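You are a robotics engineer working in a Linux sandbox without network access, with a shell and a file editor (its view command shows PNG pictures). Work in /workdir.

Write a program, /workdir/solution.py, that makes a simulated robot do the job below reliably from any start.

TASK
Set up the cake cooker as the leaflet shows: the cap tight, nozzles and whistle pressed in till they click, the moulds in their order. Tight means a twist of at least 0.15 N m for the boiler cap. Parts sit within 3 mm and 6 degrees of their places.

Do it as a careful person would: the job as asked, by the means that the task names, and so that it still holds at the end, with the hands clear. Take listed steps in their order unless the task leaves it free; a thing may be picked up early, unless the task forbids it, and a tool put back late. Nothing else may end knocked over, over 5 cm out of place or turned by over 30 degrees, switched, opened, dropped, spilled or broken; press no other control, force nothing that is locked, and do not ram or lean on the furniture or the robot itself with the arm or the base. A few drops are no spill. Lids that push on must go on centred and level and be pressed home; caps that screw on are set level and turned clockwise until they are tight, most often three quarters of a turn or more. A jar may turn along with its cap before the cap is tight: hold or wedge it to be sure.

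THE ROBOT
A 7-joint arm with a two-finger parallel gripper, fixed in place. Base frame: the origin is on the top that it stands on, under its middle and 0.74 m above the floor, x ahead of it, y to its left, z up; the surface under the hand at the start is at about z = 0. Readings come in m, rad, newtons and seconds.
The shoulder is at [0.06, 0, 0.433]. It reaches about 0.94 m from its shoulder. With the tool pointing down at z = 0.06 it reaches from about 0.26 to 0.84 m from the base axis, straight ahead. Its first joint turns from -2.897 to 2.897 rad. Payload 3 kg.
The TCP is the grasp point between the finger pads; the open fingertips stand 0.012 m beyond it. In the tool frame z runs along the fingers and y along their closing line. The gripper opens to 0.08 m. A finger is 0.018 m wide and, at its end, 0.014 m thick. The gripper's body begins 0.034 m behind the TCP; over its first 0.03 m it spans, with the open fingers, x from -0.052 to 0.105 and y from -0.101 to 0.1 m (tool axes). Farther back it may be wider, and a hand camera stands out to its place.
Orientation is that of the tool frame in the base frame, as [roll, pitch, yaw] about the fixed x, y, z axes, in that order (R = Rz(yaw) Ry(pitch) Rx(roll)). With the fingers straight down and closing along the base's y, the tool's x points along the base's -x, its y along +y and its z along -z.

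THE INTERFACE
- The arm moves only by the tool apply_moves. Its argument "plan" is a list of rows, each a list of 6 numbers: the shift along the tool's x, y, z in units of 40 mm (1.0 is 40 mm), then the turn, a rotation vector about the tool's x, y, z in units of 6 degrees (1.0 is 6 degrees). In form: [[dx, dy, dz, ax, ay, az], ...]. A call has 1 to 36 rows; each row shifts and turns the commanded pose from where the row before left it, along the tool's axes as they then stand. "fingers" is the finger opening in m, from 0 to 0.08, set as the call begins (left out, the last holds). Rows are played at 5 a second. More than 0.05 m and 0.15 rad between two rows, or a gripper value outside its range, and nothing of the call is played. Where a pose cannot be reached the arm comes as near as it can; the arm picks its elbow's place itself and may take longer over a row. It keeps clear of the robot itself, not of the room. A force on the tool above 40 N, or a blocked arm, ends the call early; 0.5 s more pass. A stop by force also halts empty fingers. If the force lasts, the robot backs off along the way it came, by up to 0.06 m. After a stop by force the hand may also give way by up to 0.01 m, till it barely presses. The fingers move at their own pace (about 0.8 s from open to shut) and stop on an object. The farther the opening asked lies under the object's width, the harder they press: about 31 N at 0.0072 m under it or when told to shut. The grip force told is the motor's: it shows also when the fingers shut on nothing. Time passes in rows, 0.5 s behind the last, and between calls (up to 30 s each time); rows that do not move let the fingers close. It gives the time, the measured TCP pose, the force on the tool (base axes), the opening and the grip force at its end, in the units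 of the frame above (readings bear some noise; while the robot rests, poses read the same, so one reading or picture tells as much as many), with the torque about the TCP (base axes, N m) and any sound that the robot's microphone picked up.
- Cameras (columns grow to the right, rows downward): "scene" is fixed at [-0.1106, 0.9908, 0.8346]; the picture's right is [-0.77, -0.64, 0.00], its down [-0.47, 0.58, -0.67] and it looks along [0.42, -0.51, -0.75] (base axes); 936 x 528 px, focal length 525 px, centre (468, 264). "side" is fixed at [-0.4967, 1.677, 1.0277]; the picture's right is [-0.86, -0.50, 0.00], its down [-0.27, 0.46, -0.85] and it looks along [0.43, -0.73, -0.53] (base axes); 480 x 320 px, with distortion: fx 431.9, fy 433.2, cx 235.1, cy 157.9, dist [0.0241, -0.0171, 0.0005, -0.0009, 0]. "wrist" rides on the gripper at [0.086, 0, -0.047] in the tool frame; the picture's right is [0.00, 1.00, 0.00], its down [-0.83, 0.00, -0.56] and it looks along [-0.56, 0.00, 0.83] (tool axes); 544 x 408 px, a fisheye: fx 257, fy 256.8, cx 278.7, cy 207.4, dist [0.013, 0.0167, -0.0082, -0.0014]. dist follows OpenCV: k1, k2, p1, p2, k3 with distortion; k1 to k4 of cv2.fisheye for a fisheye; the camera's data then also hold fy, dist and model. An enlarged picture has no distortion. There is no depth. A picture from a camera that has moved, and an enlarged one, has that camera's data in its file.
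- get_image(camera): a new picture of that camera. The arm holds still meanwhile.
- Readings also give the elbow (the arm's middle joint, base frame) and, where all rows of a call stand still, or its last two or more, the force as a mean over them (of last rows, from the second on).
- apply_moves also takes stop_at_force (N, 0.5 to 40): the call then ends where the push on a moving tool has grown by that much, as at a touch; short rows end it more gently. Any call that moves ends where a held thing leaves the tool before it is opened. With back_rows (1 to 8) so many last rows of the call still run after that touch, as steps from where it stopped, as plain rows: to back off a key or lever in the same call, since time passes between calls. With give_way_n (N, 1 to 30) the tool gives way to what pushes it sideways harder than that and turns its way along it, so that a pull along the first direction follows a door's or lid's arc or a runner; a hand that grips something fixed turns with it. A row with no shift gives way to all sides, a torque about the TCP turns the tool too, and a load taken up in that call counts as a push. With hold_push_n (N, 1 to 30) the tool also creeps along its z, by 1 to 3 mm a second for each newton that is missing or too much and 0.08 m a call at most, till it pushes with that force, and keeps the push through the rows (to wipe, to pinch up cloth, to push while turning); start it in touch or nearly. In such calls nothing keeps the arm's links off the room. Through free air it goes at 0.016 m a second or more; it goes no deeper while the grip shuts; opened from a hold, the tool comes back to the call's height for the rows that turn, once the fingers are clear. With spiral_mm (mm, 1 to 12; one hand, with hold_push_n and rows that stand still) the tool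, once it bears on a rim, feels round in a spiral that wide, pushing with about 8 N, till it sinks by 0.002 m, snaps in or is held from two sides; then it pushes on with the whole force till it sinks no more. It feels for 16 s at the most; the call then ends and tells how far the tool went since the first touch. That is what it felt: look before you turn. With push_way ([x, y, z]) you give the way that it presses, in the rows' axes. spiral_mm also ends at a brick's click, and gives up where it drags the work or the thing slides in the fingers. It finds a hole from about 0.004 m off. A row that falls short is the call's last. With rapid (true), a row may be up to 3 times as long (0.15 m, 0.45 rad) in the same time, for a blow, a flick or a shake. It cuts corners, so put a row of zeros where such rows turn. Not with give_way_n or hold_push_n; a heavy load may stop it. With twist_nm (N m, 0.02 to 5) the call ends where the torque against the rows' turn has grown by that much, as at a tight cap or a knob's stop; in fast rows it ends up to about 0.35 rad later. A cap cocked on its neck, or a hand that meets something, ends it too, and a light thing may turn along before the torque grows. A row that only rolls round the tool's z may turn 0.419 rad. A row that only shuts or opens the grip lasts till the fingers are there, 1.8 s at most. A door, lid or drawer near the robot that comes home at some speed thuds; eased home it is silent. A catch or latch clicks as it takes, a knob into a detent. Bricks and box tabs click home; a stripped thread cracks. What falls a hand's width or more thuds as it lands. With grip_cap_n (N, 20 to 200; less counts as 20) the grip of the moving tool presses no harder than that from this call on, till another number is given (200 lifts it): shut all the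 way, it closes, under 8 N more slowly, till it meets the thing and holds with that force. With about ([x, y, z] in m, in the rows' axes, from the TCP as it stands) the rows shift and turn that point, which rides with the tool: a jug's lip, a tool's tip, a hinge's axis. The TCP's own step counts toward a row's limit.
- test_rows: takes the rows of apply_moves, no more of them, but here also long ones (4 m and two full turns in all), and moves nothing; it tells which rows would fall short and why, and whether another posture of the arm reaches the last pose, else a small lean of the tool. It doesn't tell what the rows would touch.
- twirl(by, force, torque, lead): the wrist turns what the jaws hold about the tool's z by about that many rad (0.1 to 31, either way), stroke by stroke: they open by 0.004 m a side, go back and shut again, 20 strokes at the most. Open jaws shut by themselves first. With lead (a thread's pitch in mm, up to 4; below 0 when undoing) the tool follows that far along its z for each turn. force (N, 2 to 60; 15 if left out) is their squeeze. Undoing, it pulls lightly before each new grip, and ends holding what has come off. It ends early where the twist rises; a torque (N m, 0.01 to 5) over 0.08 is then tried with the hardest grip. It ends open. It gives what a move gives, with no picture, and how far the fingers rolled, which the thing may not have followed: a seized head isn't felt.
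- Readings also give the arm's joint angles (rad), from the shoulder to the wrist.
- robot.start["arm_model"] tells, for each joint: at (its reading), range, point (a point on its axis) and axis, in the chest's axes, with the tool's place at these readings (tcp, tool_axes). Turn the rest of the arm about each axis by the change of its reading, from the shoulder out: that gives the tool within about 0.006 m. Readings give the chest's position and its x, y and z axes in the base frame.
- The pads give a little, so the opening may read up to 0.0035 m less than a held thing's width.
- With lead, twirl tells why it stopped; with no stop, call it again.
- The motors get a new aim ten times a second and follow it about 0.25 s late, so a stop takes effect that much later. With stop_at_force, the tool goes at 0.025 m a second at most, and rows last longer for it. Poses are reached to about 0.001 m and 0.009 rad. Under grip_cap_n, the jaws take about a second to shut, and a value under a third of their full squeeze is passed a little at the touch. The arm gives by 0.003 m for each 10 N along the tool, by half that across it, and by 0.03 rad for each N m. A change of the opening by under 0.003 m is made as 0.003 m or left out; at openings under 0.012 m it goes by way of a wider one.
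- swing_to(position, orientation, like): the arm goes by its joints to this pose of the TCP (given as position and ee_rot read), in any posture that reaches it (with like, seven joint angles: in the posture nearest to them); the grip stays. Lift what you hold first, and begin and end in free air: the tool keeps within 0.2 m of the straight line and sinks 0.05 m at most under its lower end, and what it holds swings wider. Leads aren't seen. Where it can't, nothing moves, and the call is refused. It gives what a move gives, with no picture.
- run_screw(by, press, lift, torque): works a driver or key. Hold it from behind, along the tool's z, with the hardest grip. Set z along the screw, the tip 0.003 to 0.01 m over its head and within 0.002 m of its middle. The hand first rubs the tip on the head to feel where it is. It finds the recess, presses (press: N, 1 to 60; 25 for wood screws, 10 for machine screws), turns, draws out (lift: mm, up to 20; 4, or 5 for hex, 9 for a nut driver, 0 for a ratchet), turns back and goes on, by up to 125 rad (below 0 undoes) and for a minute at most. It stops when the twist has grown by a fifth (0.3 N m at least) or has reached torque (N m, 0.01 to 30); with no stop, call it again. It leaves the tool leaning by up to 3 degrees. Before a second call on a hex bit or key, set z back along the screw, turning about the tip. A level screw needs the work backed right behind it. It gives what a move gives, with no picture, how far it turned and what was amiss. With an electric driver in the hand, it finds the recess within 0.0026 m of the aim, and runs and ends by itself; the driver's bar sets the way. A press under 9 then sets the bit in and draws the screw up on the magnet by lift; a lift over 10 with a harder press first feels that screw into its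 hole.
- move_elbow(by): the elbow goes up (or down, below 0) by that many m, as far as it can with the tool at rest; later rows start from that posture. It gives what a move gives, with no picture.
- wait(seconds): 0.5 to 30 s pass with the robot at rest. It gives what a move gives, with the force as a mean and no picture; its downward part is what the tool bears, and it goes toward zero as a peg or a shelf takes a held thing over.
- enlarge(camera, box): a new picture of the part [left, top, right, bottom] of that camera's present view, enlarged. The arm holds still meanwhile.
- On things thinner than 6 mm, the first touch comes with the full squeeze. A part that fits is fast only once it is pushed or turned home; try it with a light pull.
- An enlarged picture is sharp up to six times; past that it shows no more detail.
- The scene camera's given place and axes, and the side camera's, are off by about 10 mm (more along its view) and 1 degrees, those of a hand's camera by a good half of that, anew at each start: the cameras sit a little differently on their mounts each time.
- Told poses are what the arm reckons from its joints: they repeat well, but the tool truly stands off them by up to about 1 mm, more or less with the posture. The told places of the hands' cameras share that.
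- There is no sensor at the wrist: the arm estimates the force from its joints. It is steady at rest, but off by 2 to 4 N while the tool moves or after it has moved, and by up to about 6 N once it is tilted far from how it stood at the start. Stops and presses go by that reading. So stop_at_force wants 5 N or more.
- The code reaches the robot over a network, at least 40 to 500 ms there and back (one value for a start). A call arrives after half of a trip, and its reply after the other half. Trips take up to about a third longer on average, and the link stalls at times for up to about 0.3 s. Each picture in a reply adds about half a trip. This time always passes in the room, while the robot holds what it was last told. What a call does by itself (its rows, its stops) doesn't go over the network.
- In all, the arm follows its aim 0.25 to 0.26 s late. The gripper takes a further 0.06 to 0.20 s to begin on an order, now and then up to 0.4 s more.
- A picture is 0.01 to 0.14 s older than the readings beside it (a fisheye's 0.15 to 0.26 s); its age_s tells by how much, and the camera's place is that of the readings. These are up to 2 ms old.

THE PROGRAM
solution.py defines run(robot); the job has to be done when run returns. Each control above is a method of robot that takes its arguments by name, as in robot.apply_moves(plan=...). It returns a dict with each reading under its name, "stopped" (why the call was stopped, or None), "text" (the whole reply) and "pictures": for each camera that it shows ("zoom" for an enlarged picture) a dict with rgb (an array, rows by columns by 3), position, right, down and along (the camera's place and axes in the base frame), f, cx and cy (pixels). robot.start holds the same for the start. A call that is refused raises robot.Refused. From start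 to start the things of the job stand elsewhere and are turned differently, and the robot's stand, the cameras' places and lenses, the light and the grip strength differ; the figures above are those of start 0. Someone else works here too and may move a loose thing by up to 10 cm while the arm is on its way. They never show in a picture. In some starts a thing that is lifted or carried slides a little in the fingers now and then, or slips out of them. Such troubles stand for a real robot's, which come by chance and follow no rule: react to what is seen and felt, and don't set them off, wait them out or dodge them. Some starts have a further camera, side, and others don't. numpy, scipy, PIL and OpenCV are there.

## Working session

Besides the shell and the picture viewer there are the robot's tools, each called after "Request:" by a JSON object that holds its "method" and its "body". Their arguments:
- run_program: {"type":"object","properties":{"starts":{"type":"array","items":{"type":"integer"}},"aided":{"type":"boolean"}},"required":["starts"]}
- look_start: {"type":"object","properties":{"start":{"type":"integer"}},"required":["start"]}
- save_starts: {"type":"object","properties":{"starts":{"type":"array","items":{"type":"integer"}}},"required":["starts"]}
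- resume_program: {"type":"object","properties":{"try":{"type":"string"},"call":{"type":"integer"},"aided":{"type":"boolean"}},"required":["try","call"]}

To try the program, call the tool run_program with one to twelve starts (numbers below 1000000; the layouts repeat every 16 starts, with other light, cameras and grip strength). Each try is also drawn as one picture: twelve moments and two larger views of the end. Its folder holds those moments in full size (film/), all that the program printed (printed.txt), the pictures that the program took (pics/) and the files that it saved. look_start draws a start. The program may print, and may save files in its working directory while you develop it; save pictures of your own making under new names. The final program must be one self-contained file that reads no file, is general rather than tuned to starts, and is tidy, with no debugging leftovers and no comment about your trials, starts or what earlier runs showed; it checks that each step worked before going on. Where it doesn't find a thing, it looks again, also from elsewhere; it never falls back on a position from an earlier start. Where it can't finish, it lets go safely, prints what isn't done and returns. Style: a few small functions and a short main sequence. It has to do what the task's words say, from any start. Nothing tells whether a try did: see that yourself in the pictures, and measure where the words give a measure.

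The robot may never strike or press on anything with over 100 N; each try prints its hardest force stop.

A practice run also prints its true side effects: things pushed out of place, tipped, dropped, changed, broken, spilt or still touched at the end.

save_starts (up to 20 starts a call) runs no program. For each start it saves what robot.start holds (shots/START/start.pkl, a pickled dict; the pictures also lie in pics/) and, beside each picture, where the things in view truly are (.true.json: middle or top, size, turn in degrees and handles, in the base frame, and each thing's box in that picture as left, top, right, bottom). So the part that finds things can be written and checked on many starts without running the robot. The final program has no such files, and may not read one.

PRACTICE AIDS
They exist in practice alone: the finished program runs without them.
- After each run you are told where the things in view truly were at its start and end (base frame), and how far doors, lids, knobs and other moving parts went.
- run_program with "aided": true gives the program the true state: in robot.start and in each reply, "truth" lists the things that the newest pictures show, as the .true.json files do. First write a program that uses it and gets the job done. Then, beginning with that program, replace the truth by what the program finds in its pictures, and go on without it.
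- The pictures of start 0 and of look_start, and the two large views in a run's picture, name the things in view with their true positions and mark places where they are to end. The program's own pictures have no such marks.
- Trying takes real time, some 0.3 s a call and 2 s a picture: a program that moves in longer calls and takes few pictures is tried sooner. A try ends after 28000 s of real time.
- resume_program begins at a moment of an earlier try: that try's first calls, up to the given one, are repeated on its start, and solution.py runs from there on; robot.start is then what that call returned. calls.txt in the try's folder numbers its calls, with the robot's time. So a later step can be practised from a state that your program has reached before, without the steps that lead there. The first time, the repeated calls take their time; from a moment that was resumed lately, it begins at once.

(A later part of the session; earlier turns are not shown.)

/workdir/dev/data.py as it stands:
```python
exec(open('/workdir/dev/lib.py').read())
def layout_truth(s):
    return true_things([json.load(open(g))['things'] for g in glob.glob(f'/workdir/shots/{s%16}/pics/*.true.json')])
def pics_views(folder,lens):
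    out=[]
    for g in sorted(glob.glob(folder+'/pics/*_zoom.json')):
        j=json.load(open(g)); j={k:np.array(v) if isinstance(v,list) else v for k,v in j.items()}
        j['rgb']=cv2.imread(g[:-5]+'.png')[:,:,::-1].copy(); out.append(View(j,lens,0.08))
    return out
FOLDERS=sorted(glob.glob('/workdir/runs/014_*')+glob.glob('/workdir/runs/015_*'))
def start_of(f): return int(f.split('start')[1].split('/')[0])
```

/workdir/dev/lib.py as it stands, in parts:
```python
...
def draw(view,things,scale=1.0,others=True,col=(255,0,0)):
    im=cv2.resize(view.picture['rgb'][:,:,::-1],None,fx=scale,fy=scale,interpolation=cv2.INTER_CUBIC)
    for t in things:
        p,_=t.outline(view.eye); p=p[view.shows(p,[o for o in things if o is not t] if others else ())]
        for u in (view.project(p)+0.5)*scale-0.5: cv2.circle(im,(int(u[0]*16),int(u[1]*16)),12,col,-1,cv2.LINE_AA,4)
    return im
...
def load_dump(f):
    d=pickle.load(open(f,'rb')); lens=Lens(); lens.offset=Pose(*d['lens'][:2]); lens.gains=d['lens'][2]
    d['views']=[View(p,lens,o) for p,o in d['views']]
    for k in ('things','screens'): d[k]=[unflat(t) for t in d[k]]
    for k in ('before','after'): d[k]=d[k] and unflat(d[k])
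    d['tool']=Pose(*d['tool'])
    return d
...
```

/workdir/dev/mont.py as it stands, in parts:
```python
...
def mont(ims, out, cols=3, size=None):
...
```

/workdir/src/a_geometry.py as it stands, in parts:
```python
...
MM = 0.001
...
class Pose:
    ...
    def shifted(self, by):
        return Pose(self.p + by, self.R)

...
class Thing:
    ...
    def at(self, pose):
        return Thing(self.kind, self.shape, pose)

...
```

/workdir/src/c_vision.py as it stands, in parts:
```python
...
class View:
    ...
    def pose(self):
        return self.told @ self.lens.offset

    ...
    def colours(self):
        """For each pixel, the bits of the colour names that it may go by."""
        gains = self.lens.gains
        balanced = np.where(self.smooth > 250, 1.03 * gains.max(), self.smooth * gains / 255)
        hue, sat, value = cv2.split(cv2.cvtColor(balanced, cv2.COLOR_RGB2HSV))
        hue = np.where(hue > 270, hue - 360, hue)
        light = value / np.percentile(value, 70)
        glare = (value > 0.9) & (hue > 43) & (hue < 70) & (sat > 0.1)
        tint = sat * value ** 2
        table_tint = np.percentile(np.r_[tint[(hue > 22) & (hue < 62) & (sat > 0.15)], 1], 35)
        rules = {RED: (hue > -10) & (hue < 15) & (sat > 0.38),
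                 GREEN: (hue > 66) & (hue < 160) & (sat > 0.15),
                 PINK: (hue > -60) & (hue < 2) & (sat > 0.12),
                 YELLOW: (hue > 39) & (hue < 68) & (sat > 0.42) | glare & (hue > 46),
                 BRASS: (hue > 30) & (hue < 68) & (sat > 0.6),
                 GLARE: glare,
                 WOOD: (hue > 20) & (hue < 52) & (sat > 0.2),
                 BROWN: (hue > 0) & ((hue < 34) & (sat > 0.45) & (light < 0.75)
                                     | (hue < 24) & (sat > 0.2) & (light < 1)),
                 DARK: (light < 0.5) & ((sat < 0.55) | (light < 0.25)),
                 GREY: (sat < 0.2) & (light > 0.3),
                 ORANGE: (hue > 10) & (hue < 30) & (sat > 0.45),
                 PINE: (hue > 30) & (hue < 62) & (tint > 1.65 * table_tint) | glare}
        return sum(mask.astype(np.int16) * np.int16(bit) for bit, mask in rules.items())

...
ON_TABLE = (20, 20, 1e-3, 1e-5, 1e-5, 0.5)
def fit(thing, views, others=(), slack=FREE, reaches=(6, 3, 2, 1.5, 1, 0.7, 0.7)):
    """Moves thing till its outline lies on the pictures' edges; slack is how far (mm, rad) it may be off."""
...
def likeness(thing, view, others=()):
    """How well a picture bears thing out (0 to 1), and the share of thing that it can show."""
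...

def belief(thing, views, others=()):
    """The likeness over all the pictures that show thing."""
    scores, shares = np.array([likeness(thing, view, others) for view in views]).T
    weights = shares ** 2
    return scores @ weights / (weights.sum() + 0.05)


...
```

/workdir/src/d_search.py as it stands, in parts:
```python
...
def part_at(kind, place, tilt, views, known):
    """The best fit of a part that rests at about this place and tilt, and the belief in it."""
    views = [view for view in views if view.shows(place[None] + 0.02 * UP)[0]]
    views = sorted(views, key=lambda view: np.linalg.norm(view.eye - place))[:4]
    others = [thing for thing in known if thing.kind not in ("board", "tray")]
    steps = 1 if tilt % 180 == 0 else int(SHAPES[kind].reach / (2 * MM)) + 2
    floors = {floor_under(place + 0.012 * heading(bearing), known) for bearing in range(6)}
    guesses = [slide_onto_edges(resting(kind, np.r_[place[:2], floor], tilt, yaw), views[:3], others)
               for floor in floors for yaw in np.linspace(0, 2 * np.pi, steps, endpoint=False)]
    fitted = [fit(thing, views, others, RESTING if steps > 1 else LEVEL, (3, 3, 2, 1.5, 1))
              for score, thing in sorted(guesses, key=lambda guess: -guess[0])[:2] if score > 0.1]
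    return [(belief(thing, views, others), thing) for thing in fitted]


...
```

View /workdir/dev/m.png

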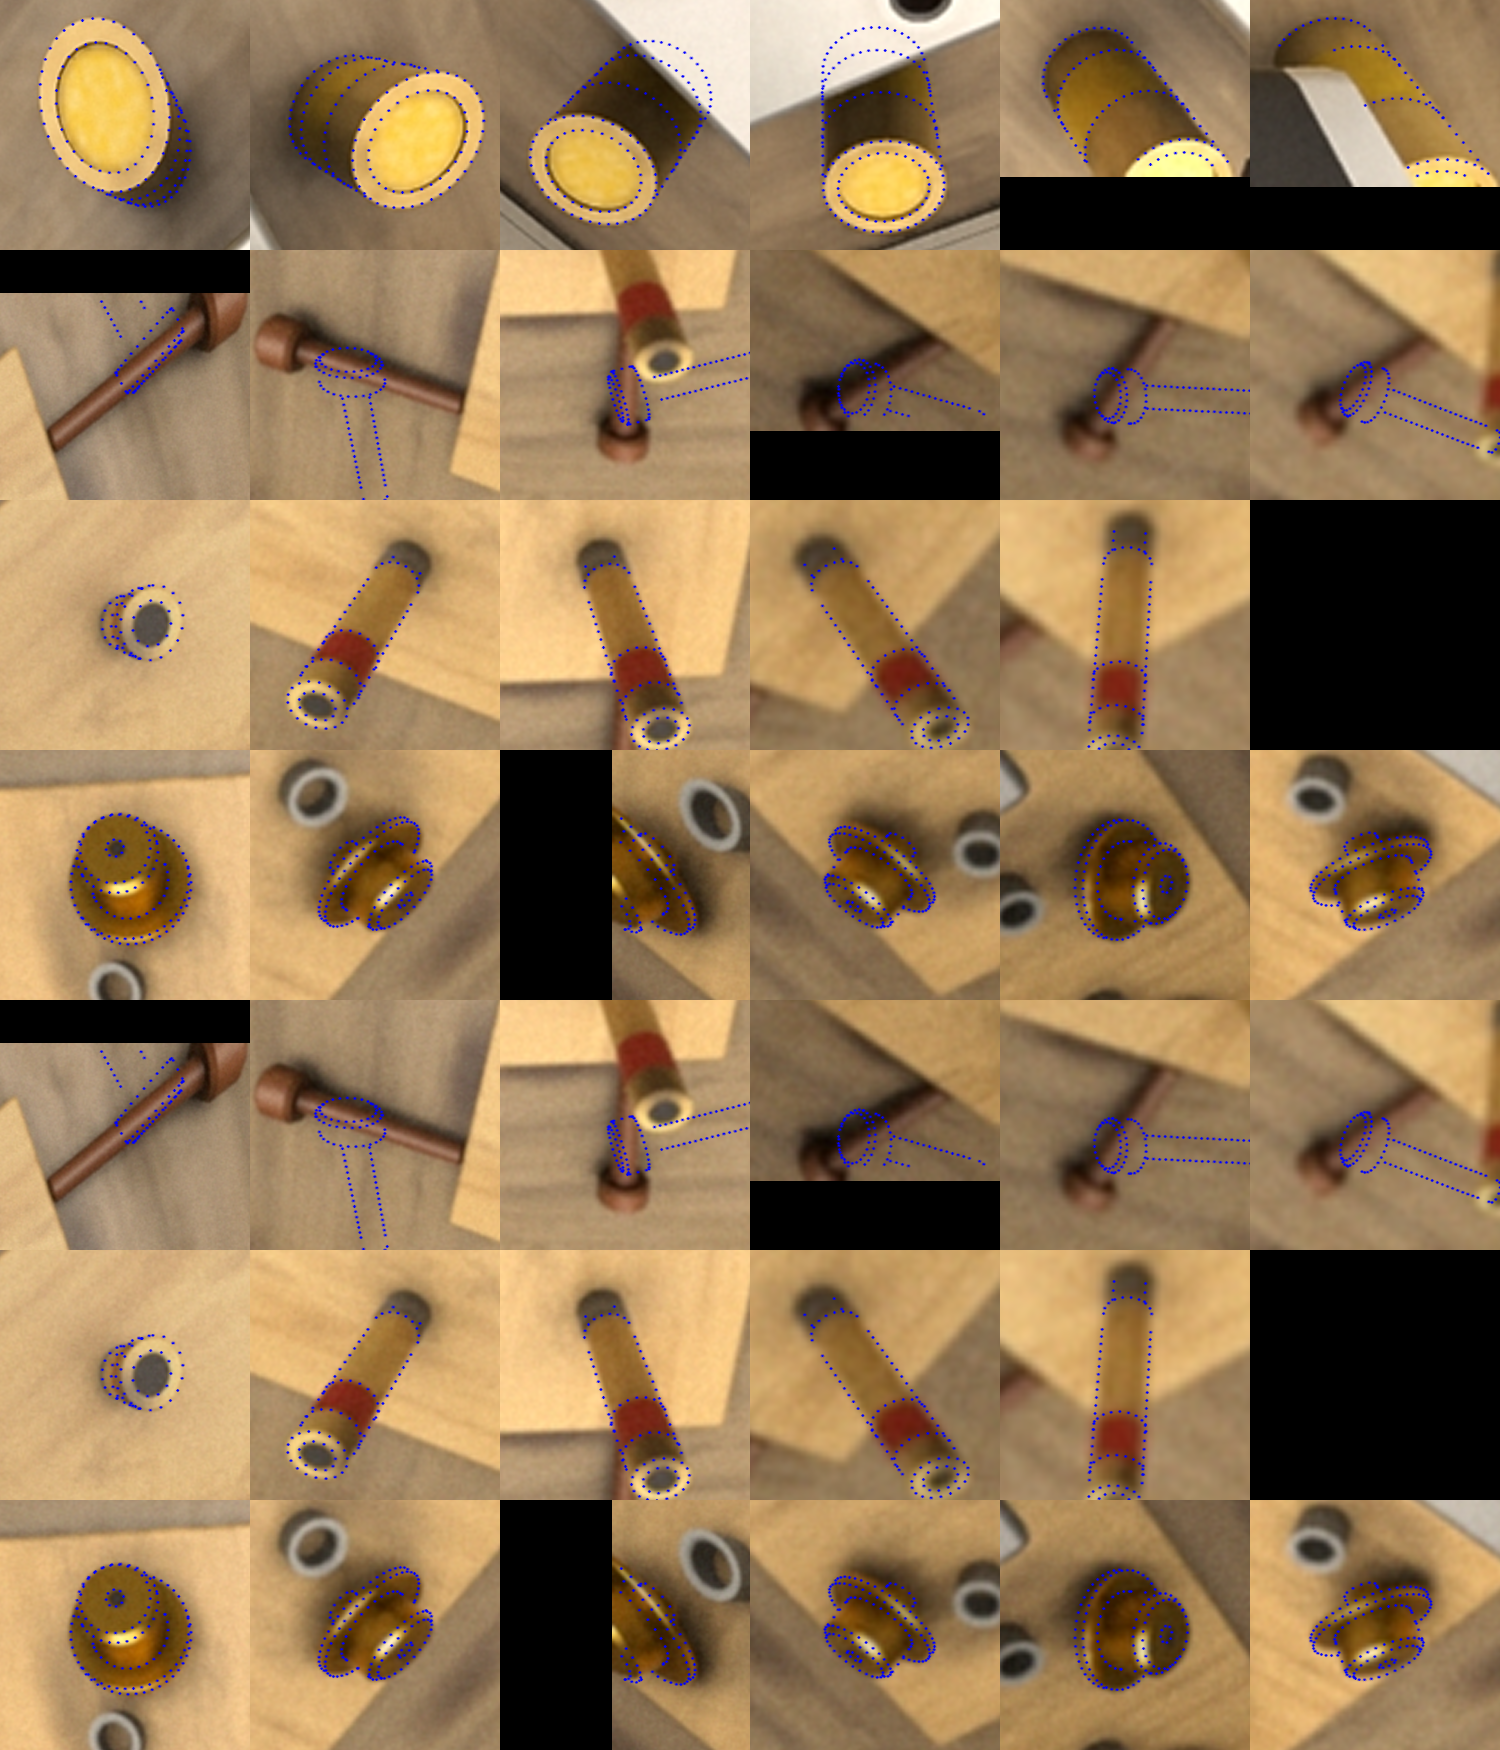

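```bash
cd /workdir && python3 - <<'EOF'
s=open('src/c_vision.py').read()
s=s.replace('''        gains = self.lens.gains
        balanced = np.where(self.smooth > 250, 1.03 * gains.max(), self.smooth * gains / 255)
''','''        balanced = self.smooth * self.lens.gains / 255
        balanced = np.where(self.smooth > 250, balanced.max(-1, keepdims=True), balanced)
''')
s=s.replace('''def belief(thing, views, others=()):
    """The likeness over all the pictures that show thing."""''','''def belief(thing, views, others=(), caution=0.05):
    """The likeness over all the pictures that show thing; caution counts as so many pictures against it."""''').replace('(weights.sum() + 0.05)','(weights.sum() + caution)')
open('src/c_vision.py','w').write(s)
s=open('src/d_search.py').read()
s=s.replace('return [(belief(thing, views, others), thing) for thing in fitted]','return [(belief(thing, views, others, 0.2), thing) for thing in fitted]')
open('src/d_search.py','w').write(s)
EOF
cat > dev/t8.py <<'EOF'
exec(open('/workdir/dev/data.py').read())
R=[]
for f in [g for a in sys.argv[1:] for g in sorted(glob.glob('/workdir/runs/'+a))]:
    d=load_dump(f); v=d['views']; b=d['before']; sc=[t for t in d['things'] if t.kind not in('boiler','board','tray')]+d['screens']
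    g=fit(b,v,sc,ON_TABLE,(6,3,2,1.5,1,1)); bel=belief(g,v,sc)
    off=[belief(fit(b.at(b.pose.shifted(np.array([x,y,0]))),v,sc,ON_TABLE,(6,3,2,1.5,1,1)),v,sc) for x,y in((0.025,0),(0,0.025),(0,0.075))] if len(R)%4==0 else []
    R.append((round(bel,2),f[14:],round(likeness(g,v[0],sc)[1],2),np.round(off,2).tolist(),((g.pose.p-b.pose.p)/MM).round(1)[:2].tolist(),draw(v[0],[g]+d['screens'],400/v[0].size[0])))
R.sort(key=lambda r:r[0]); print([float(r[0]) for r in R[::4]]); print('off',sorted([o for r in R for o in r[3]])[-12:])
for r in R[:8]: print(r[:5])
mont([r[-1] for r in R[:8]],'dev/m.png',4)
EOF
python3 dev/t8.py '014*/*_boiler.pkl' | sed 's/np.float64//g'
```

```text
[0.25, 0.37, 0.4, 0.43, 0.46, 0.48, 0.49, 0.51, 0.52, 0.54, 0.56, 0.57, 0.6, 0.61, 0.62, 0.65, 0.68, 0.7, 0.74]
off [0.2, 0.2, 0.21, 0.21, 0.21, 0.21, 0.21, 0.24, 0.26, 0.28, 0.3, 0.33]
((0.25), '014_start3/d033_boiler.pkl', (0.35), [], [-0.2, 0.1])
((0.31), '014_start3/d025_boiler.pkl', (0.35), [], [0.0, -0.1])
((0.36), '014_start3/d006_boiler.pkl', (0.55), [], [-0.2, -0.5])
((0.36), '014_start3/d039_boiler.pkl', (0.51), [], [0.5, -0.0])
((0.37), '014_start3/d045_boiler.pkl', (0.52), [], [0.3, -0.3])
((0.38), '014_start3/d066_boiler.pkl', (0.67), [], [0.2, 0.4])
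((0.39), '014_start4/d036_boiler.pkl', (0.22), [], [-0.2, -0.0])
((0.4), '014_start3/d050_boiler.pkl', (0.54), [0.08, 0.07, 0.16], [1.6, 2.3])
```

View /workdir/dev/m.png

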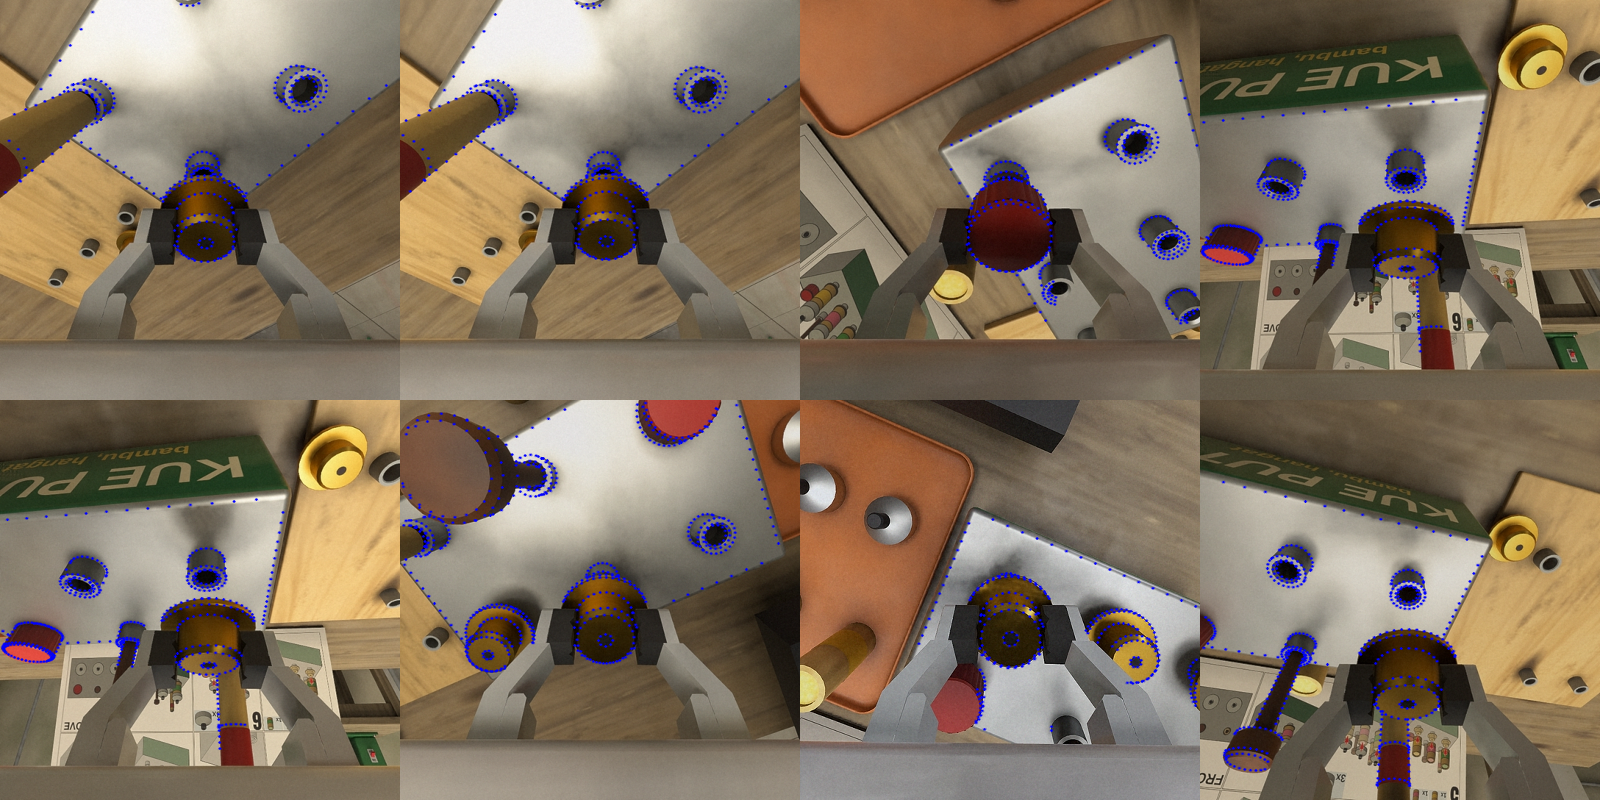

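```bash
cd /workdir && for s in 1 3 4; do grep -n "stroke" runs/014_start$s/printed.txt | cut -c1-130 | tail -8; done; awk '/stroke/{c++} c>=8 && c<=10' runs/014_start4/printed.txt | cut -c1-175 | head -22
```

```text
73:   stroke False 89 0.5 0 [-0.12, -0.02, -0.1] 31.8 None
79:   stroke False 90 0.75 0 [0.02, 0.01, 0.03] 31.7 None
87:   stroke False 90 1.0 0 [-0.16, -0.14, 0.01] 31.6 None
93:   stroke False 90 1.25 0 [-0.14, -0.05, -0.09] 32.3 None
101:   stroke False 90 1.5 0 [0.02, -0.06, 0.02] 32.2 None
108:   stroke False 90 1.75 0 [-0.18, -0.16, -0.13] 32.1 None
114:   stroke True 82 1.98 1 [-0.24, -0.05, -0.22] 32.2 stopped in row 17: the torque grew by the amount asked; the commanded pose
122:   stroke True 6 1.99 2 [-0.18, 0.14, -0.37] 31.9 stopped in row 5: the torque grew by the amount asked; the commanded pose is
81:   stroke False 90 0.75 0 [0.09, 0.22, 0.02] 44.1 None
89:   stroke False 90 1.0 0 [-0.22, 0.29, -0.11] 43.5 None
95:   stroke True 74 1.21 1 [-0.03, -0.05, 0.08] 43.9 stopped in row 16: the torque grew by the amount asked; the commanded pose i
102:   stroke False 90 1.46 0 [0.22, 0.13, -0.02] 44.0 None
109:   stroke False 89 1.7 0 [0.25, -0.01, -0.02] 43.7 None
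117:   stroke False 90 1.95 0 [-0.14, -0.06, 0.04] 44.3 None
123:   stroke True 11 1.98 1 [0.07, 0.09, -0.32] 43.9 stopped in row 3: the torque grew by the amount asked; the commanded pose is
129:   stroke True 1 1.99 2 [0.09, 0.17, -0.44] 43.3 stopped in row 3: the torque grew by the amount asked; the commanded pose is 
88:   stroke False 90 0.57 0 [-0.07, 0.15, 0.02] 27.6 None
94:   stroke False 90 0.83 0 [0.07, 0.08, 0.08] 27.8 None
100:   stroke False 90 1.08 0 [0.01, -0.08, 0.12] 27.9 None
107:   stroke False 90 1.33 0 [0.14, 0.12, -0.02] 28.1 None
115:   stroke False 90 1.58 0 [0.02, 0.18, 0.06] 27.6 None
121:   stroke False 90 1.83 0 [-0.32, 0.19, 0.19] 28.0 None
127:   stroke True 55 1.98 1 [-0.06, 0.23, -0.17] 28.6 stopped in row 12: the torque grew by the amount asked; the commanded pose 
133:   stroke True 2 1.98 2 [-0.18, 0.0, -0.16] 28.3 stopped in row 3: the torque grew by the amount asked; the commanded pose is 
   stroke False 90 1.58 0 [0.02, 0.18, 0.06] 27.6 None
      . t=202.6 n=3 {'fingers': 0.0468} p=[0.3231, 0.2179, 0.1032] F=[1.3, -0.4, 2.4] T=[-0.02, 0.19, 0.02] w=0.0473 q=[0.9, 0.4, 0.0, 2.8, 0.8, -0.0, -2.0] 
      . t=206.0 n=14  p=[0.3227, 0.2194, 0.1037] F=[-0.2, -0.3, 0.6] T=[-0.04, -0.02, -0.07] w=0.0473 q=[0.7, 0.4, 0.0, 2.8, 0.0, -0.0, -3.0] 
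      . t=207.2 n=3  p=[0.3229, 0.2186, 0.1036] F=[-1.0, 0.1, 1.3] T=[-0.15, -0.12, -0.06] w=0.0473 q=[0.7, 0.4, 0.0, 2.8, 0.0, -0.0, -3.0] 
      . t=208.6 n=3 {'fingers': 0.0} p=[0.3228, 0.2185, 0.1036] F=[0.8, -0.4, 0.2] T=[-0.11, 0.02, -0.05] w=0.0361 q=[0.7, 0.4, 0.0, 2.8, 0.0, -0.1, -3.0] 
      . t=214.3 n=18 {'twist_nm': 0.27} p=[0.3231, 0.218, 0.1031] F=[-2.4, -0.8, 1.3] T=[-0.32, 0.19, 0.19] w=0.0361 q=[0.9, 0.4, 0.0, 2.8, 0.8, -0.0, -2.0] 
   stroke False 90 1.83 0 [-0.32, 0.19, 0.19] 28.0 None
      . t=215.7 n=3 {'fingers': 0.0468} p=[0.3239, 0.2187, 0.1028] F=[-0.2, 1.0, 1.3] T=[-0.34, 0.1, 0.11] w=0.0471 q=[0.9, 0.4, 0.0, 2.8, 0.8, -0.0, -2.0] 
      . t=218.9 n=13  p=[0.3228, 0.2186, 0.1024] F=[0.1, 0.1, 1.4] T=[-0.08, 0.07, 0.09] w=0.0471 q=[0.7, 0.4, -0.0, 2.8, 0.0, -0.0, -3.0] 
      . t=220.1 n=3  p=[0.3228, 0.2186, 0.1025] F=[-0.4, 0.6, 1.8] T=[-0.14, -0.05, 0.02] w=0.0471 q=[0.7, 0.4, 0.0, 2.8, 0.0, -0.1, -3.0] 
      . t=221.6 n=3 {'fingers': 0.0} p=[0.323, 0.2185, 0.1025] F=[-0.7, 0.8, 1.4] T=[-0.14, -0.08, 0.0] w=0.0361 q=[0.7, 0.4, 0.0, 2.8, 0.0, -0.1, -3.0] 
      . t=224.7 n=18 {'twist_nm': 0.27} p=[0.323, 0.2184, 0.102] F=[1.4, -0.6, 1.1] T=[-0.06, 0.23, -0.17] w=0.0361 q=[0.8, 0.4, 0.1, 2.8, 0.5, -0.0, -2.4] {'stopped': 'stoppe
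   stroke True 55 1.98 1 [-0.06, 0.23, -0.17] 28.6 stopped in row 12: the torque grew by the amount asked; the commanded pose is now the measured one
      . t=226.1 n=3 {'fingers': 0.0468} p=[0.323, 0.2184, 0.102] F=[0.7, 0.6, 0.9] T=[-0.15, 0.18, 0.05] w=0.0471 q=[0.8, 0.4, 0.1, 2.8, 0.5, -0.0, -2.4] 
      . t=228.5 n=9  p=[0.3232, 0.2185, 0.102] F=[0.9, 0.1, -0.4] T=[-0.1, 0.17, -0.08] w=0.0471 q=[0.7, 0.4, 0.0, 2.8, 0.0, -0.1, -3.0] 
      . t=229.6 n=3  p=[0.3231, 0.2186, 0.102] F=[0.9, 0.3, 0.5] T=[-0.1, 0.12, -0.05] w=0.0471 q=[0.7, 0.4, 0.0, 2.8, 0.0, -0.1, -3.0] 
      . t=231.2 n=3 {'fingers': 0.0} p=[0.3231, 0.2186, 0.1019] F=[1.0, 0.2, 0.8] T=[-0.07, 0.13, -0.08] w=0.0359 q=[0.7, 0.4, 0.0, 2.8, 0.0, -0.1, -3.0] 
      . t=232.3 n=54 {'twist_nm': 0.27} p=[0.3231, 0.2186, 0.1019] F=[-0.6, 0.3, 0.7] T=[-0.18, 0.0, -0.16] w=0.0359 q=[0.7, 0.4, 0.0, 2.8, 0.0, -0.1, -3.0] {'stopped': 'stopp
```

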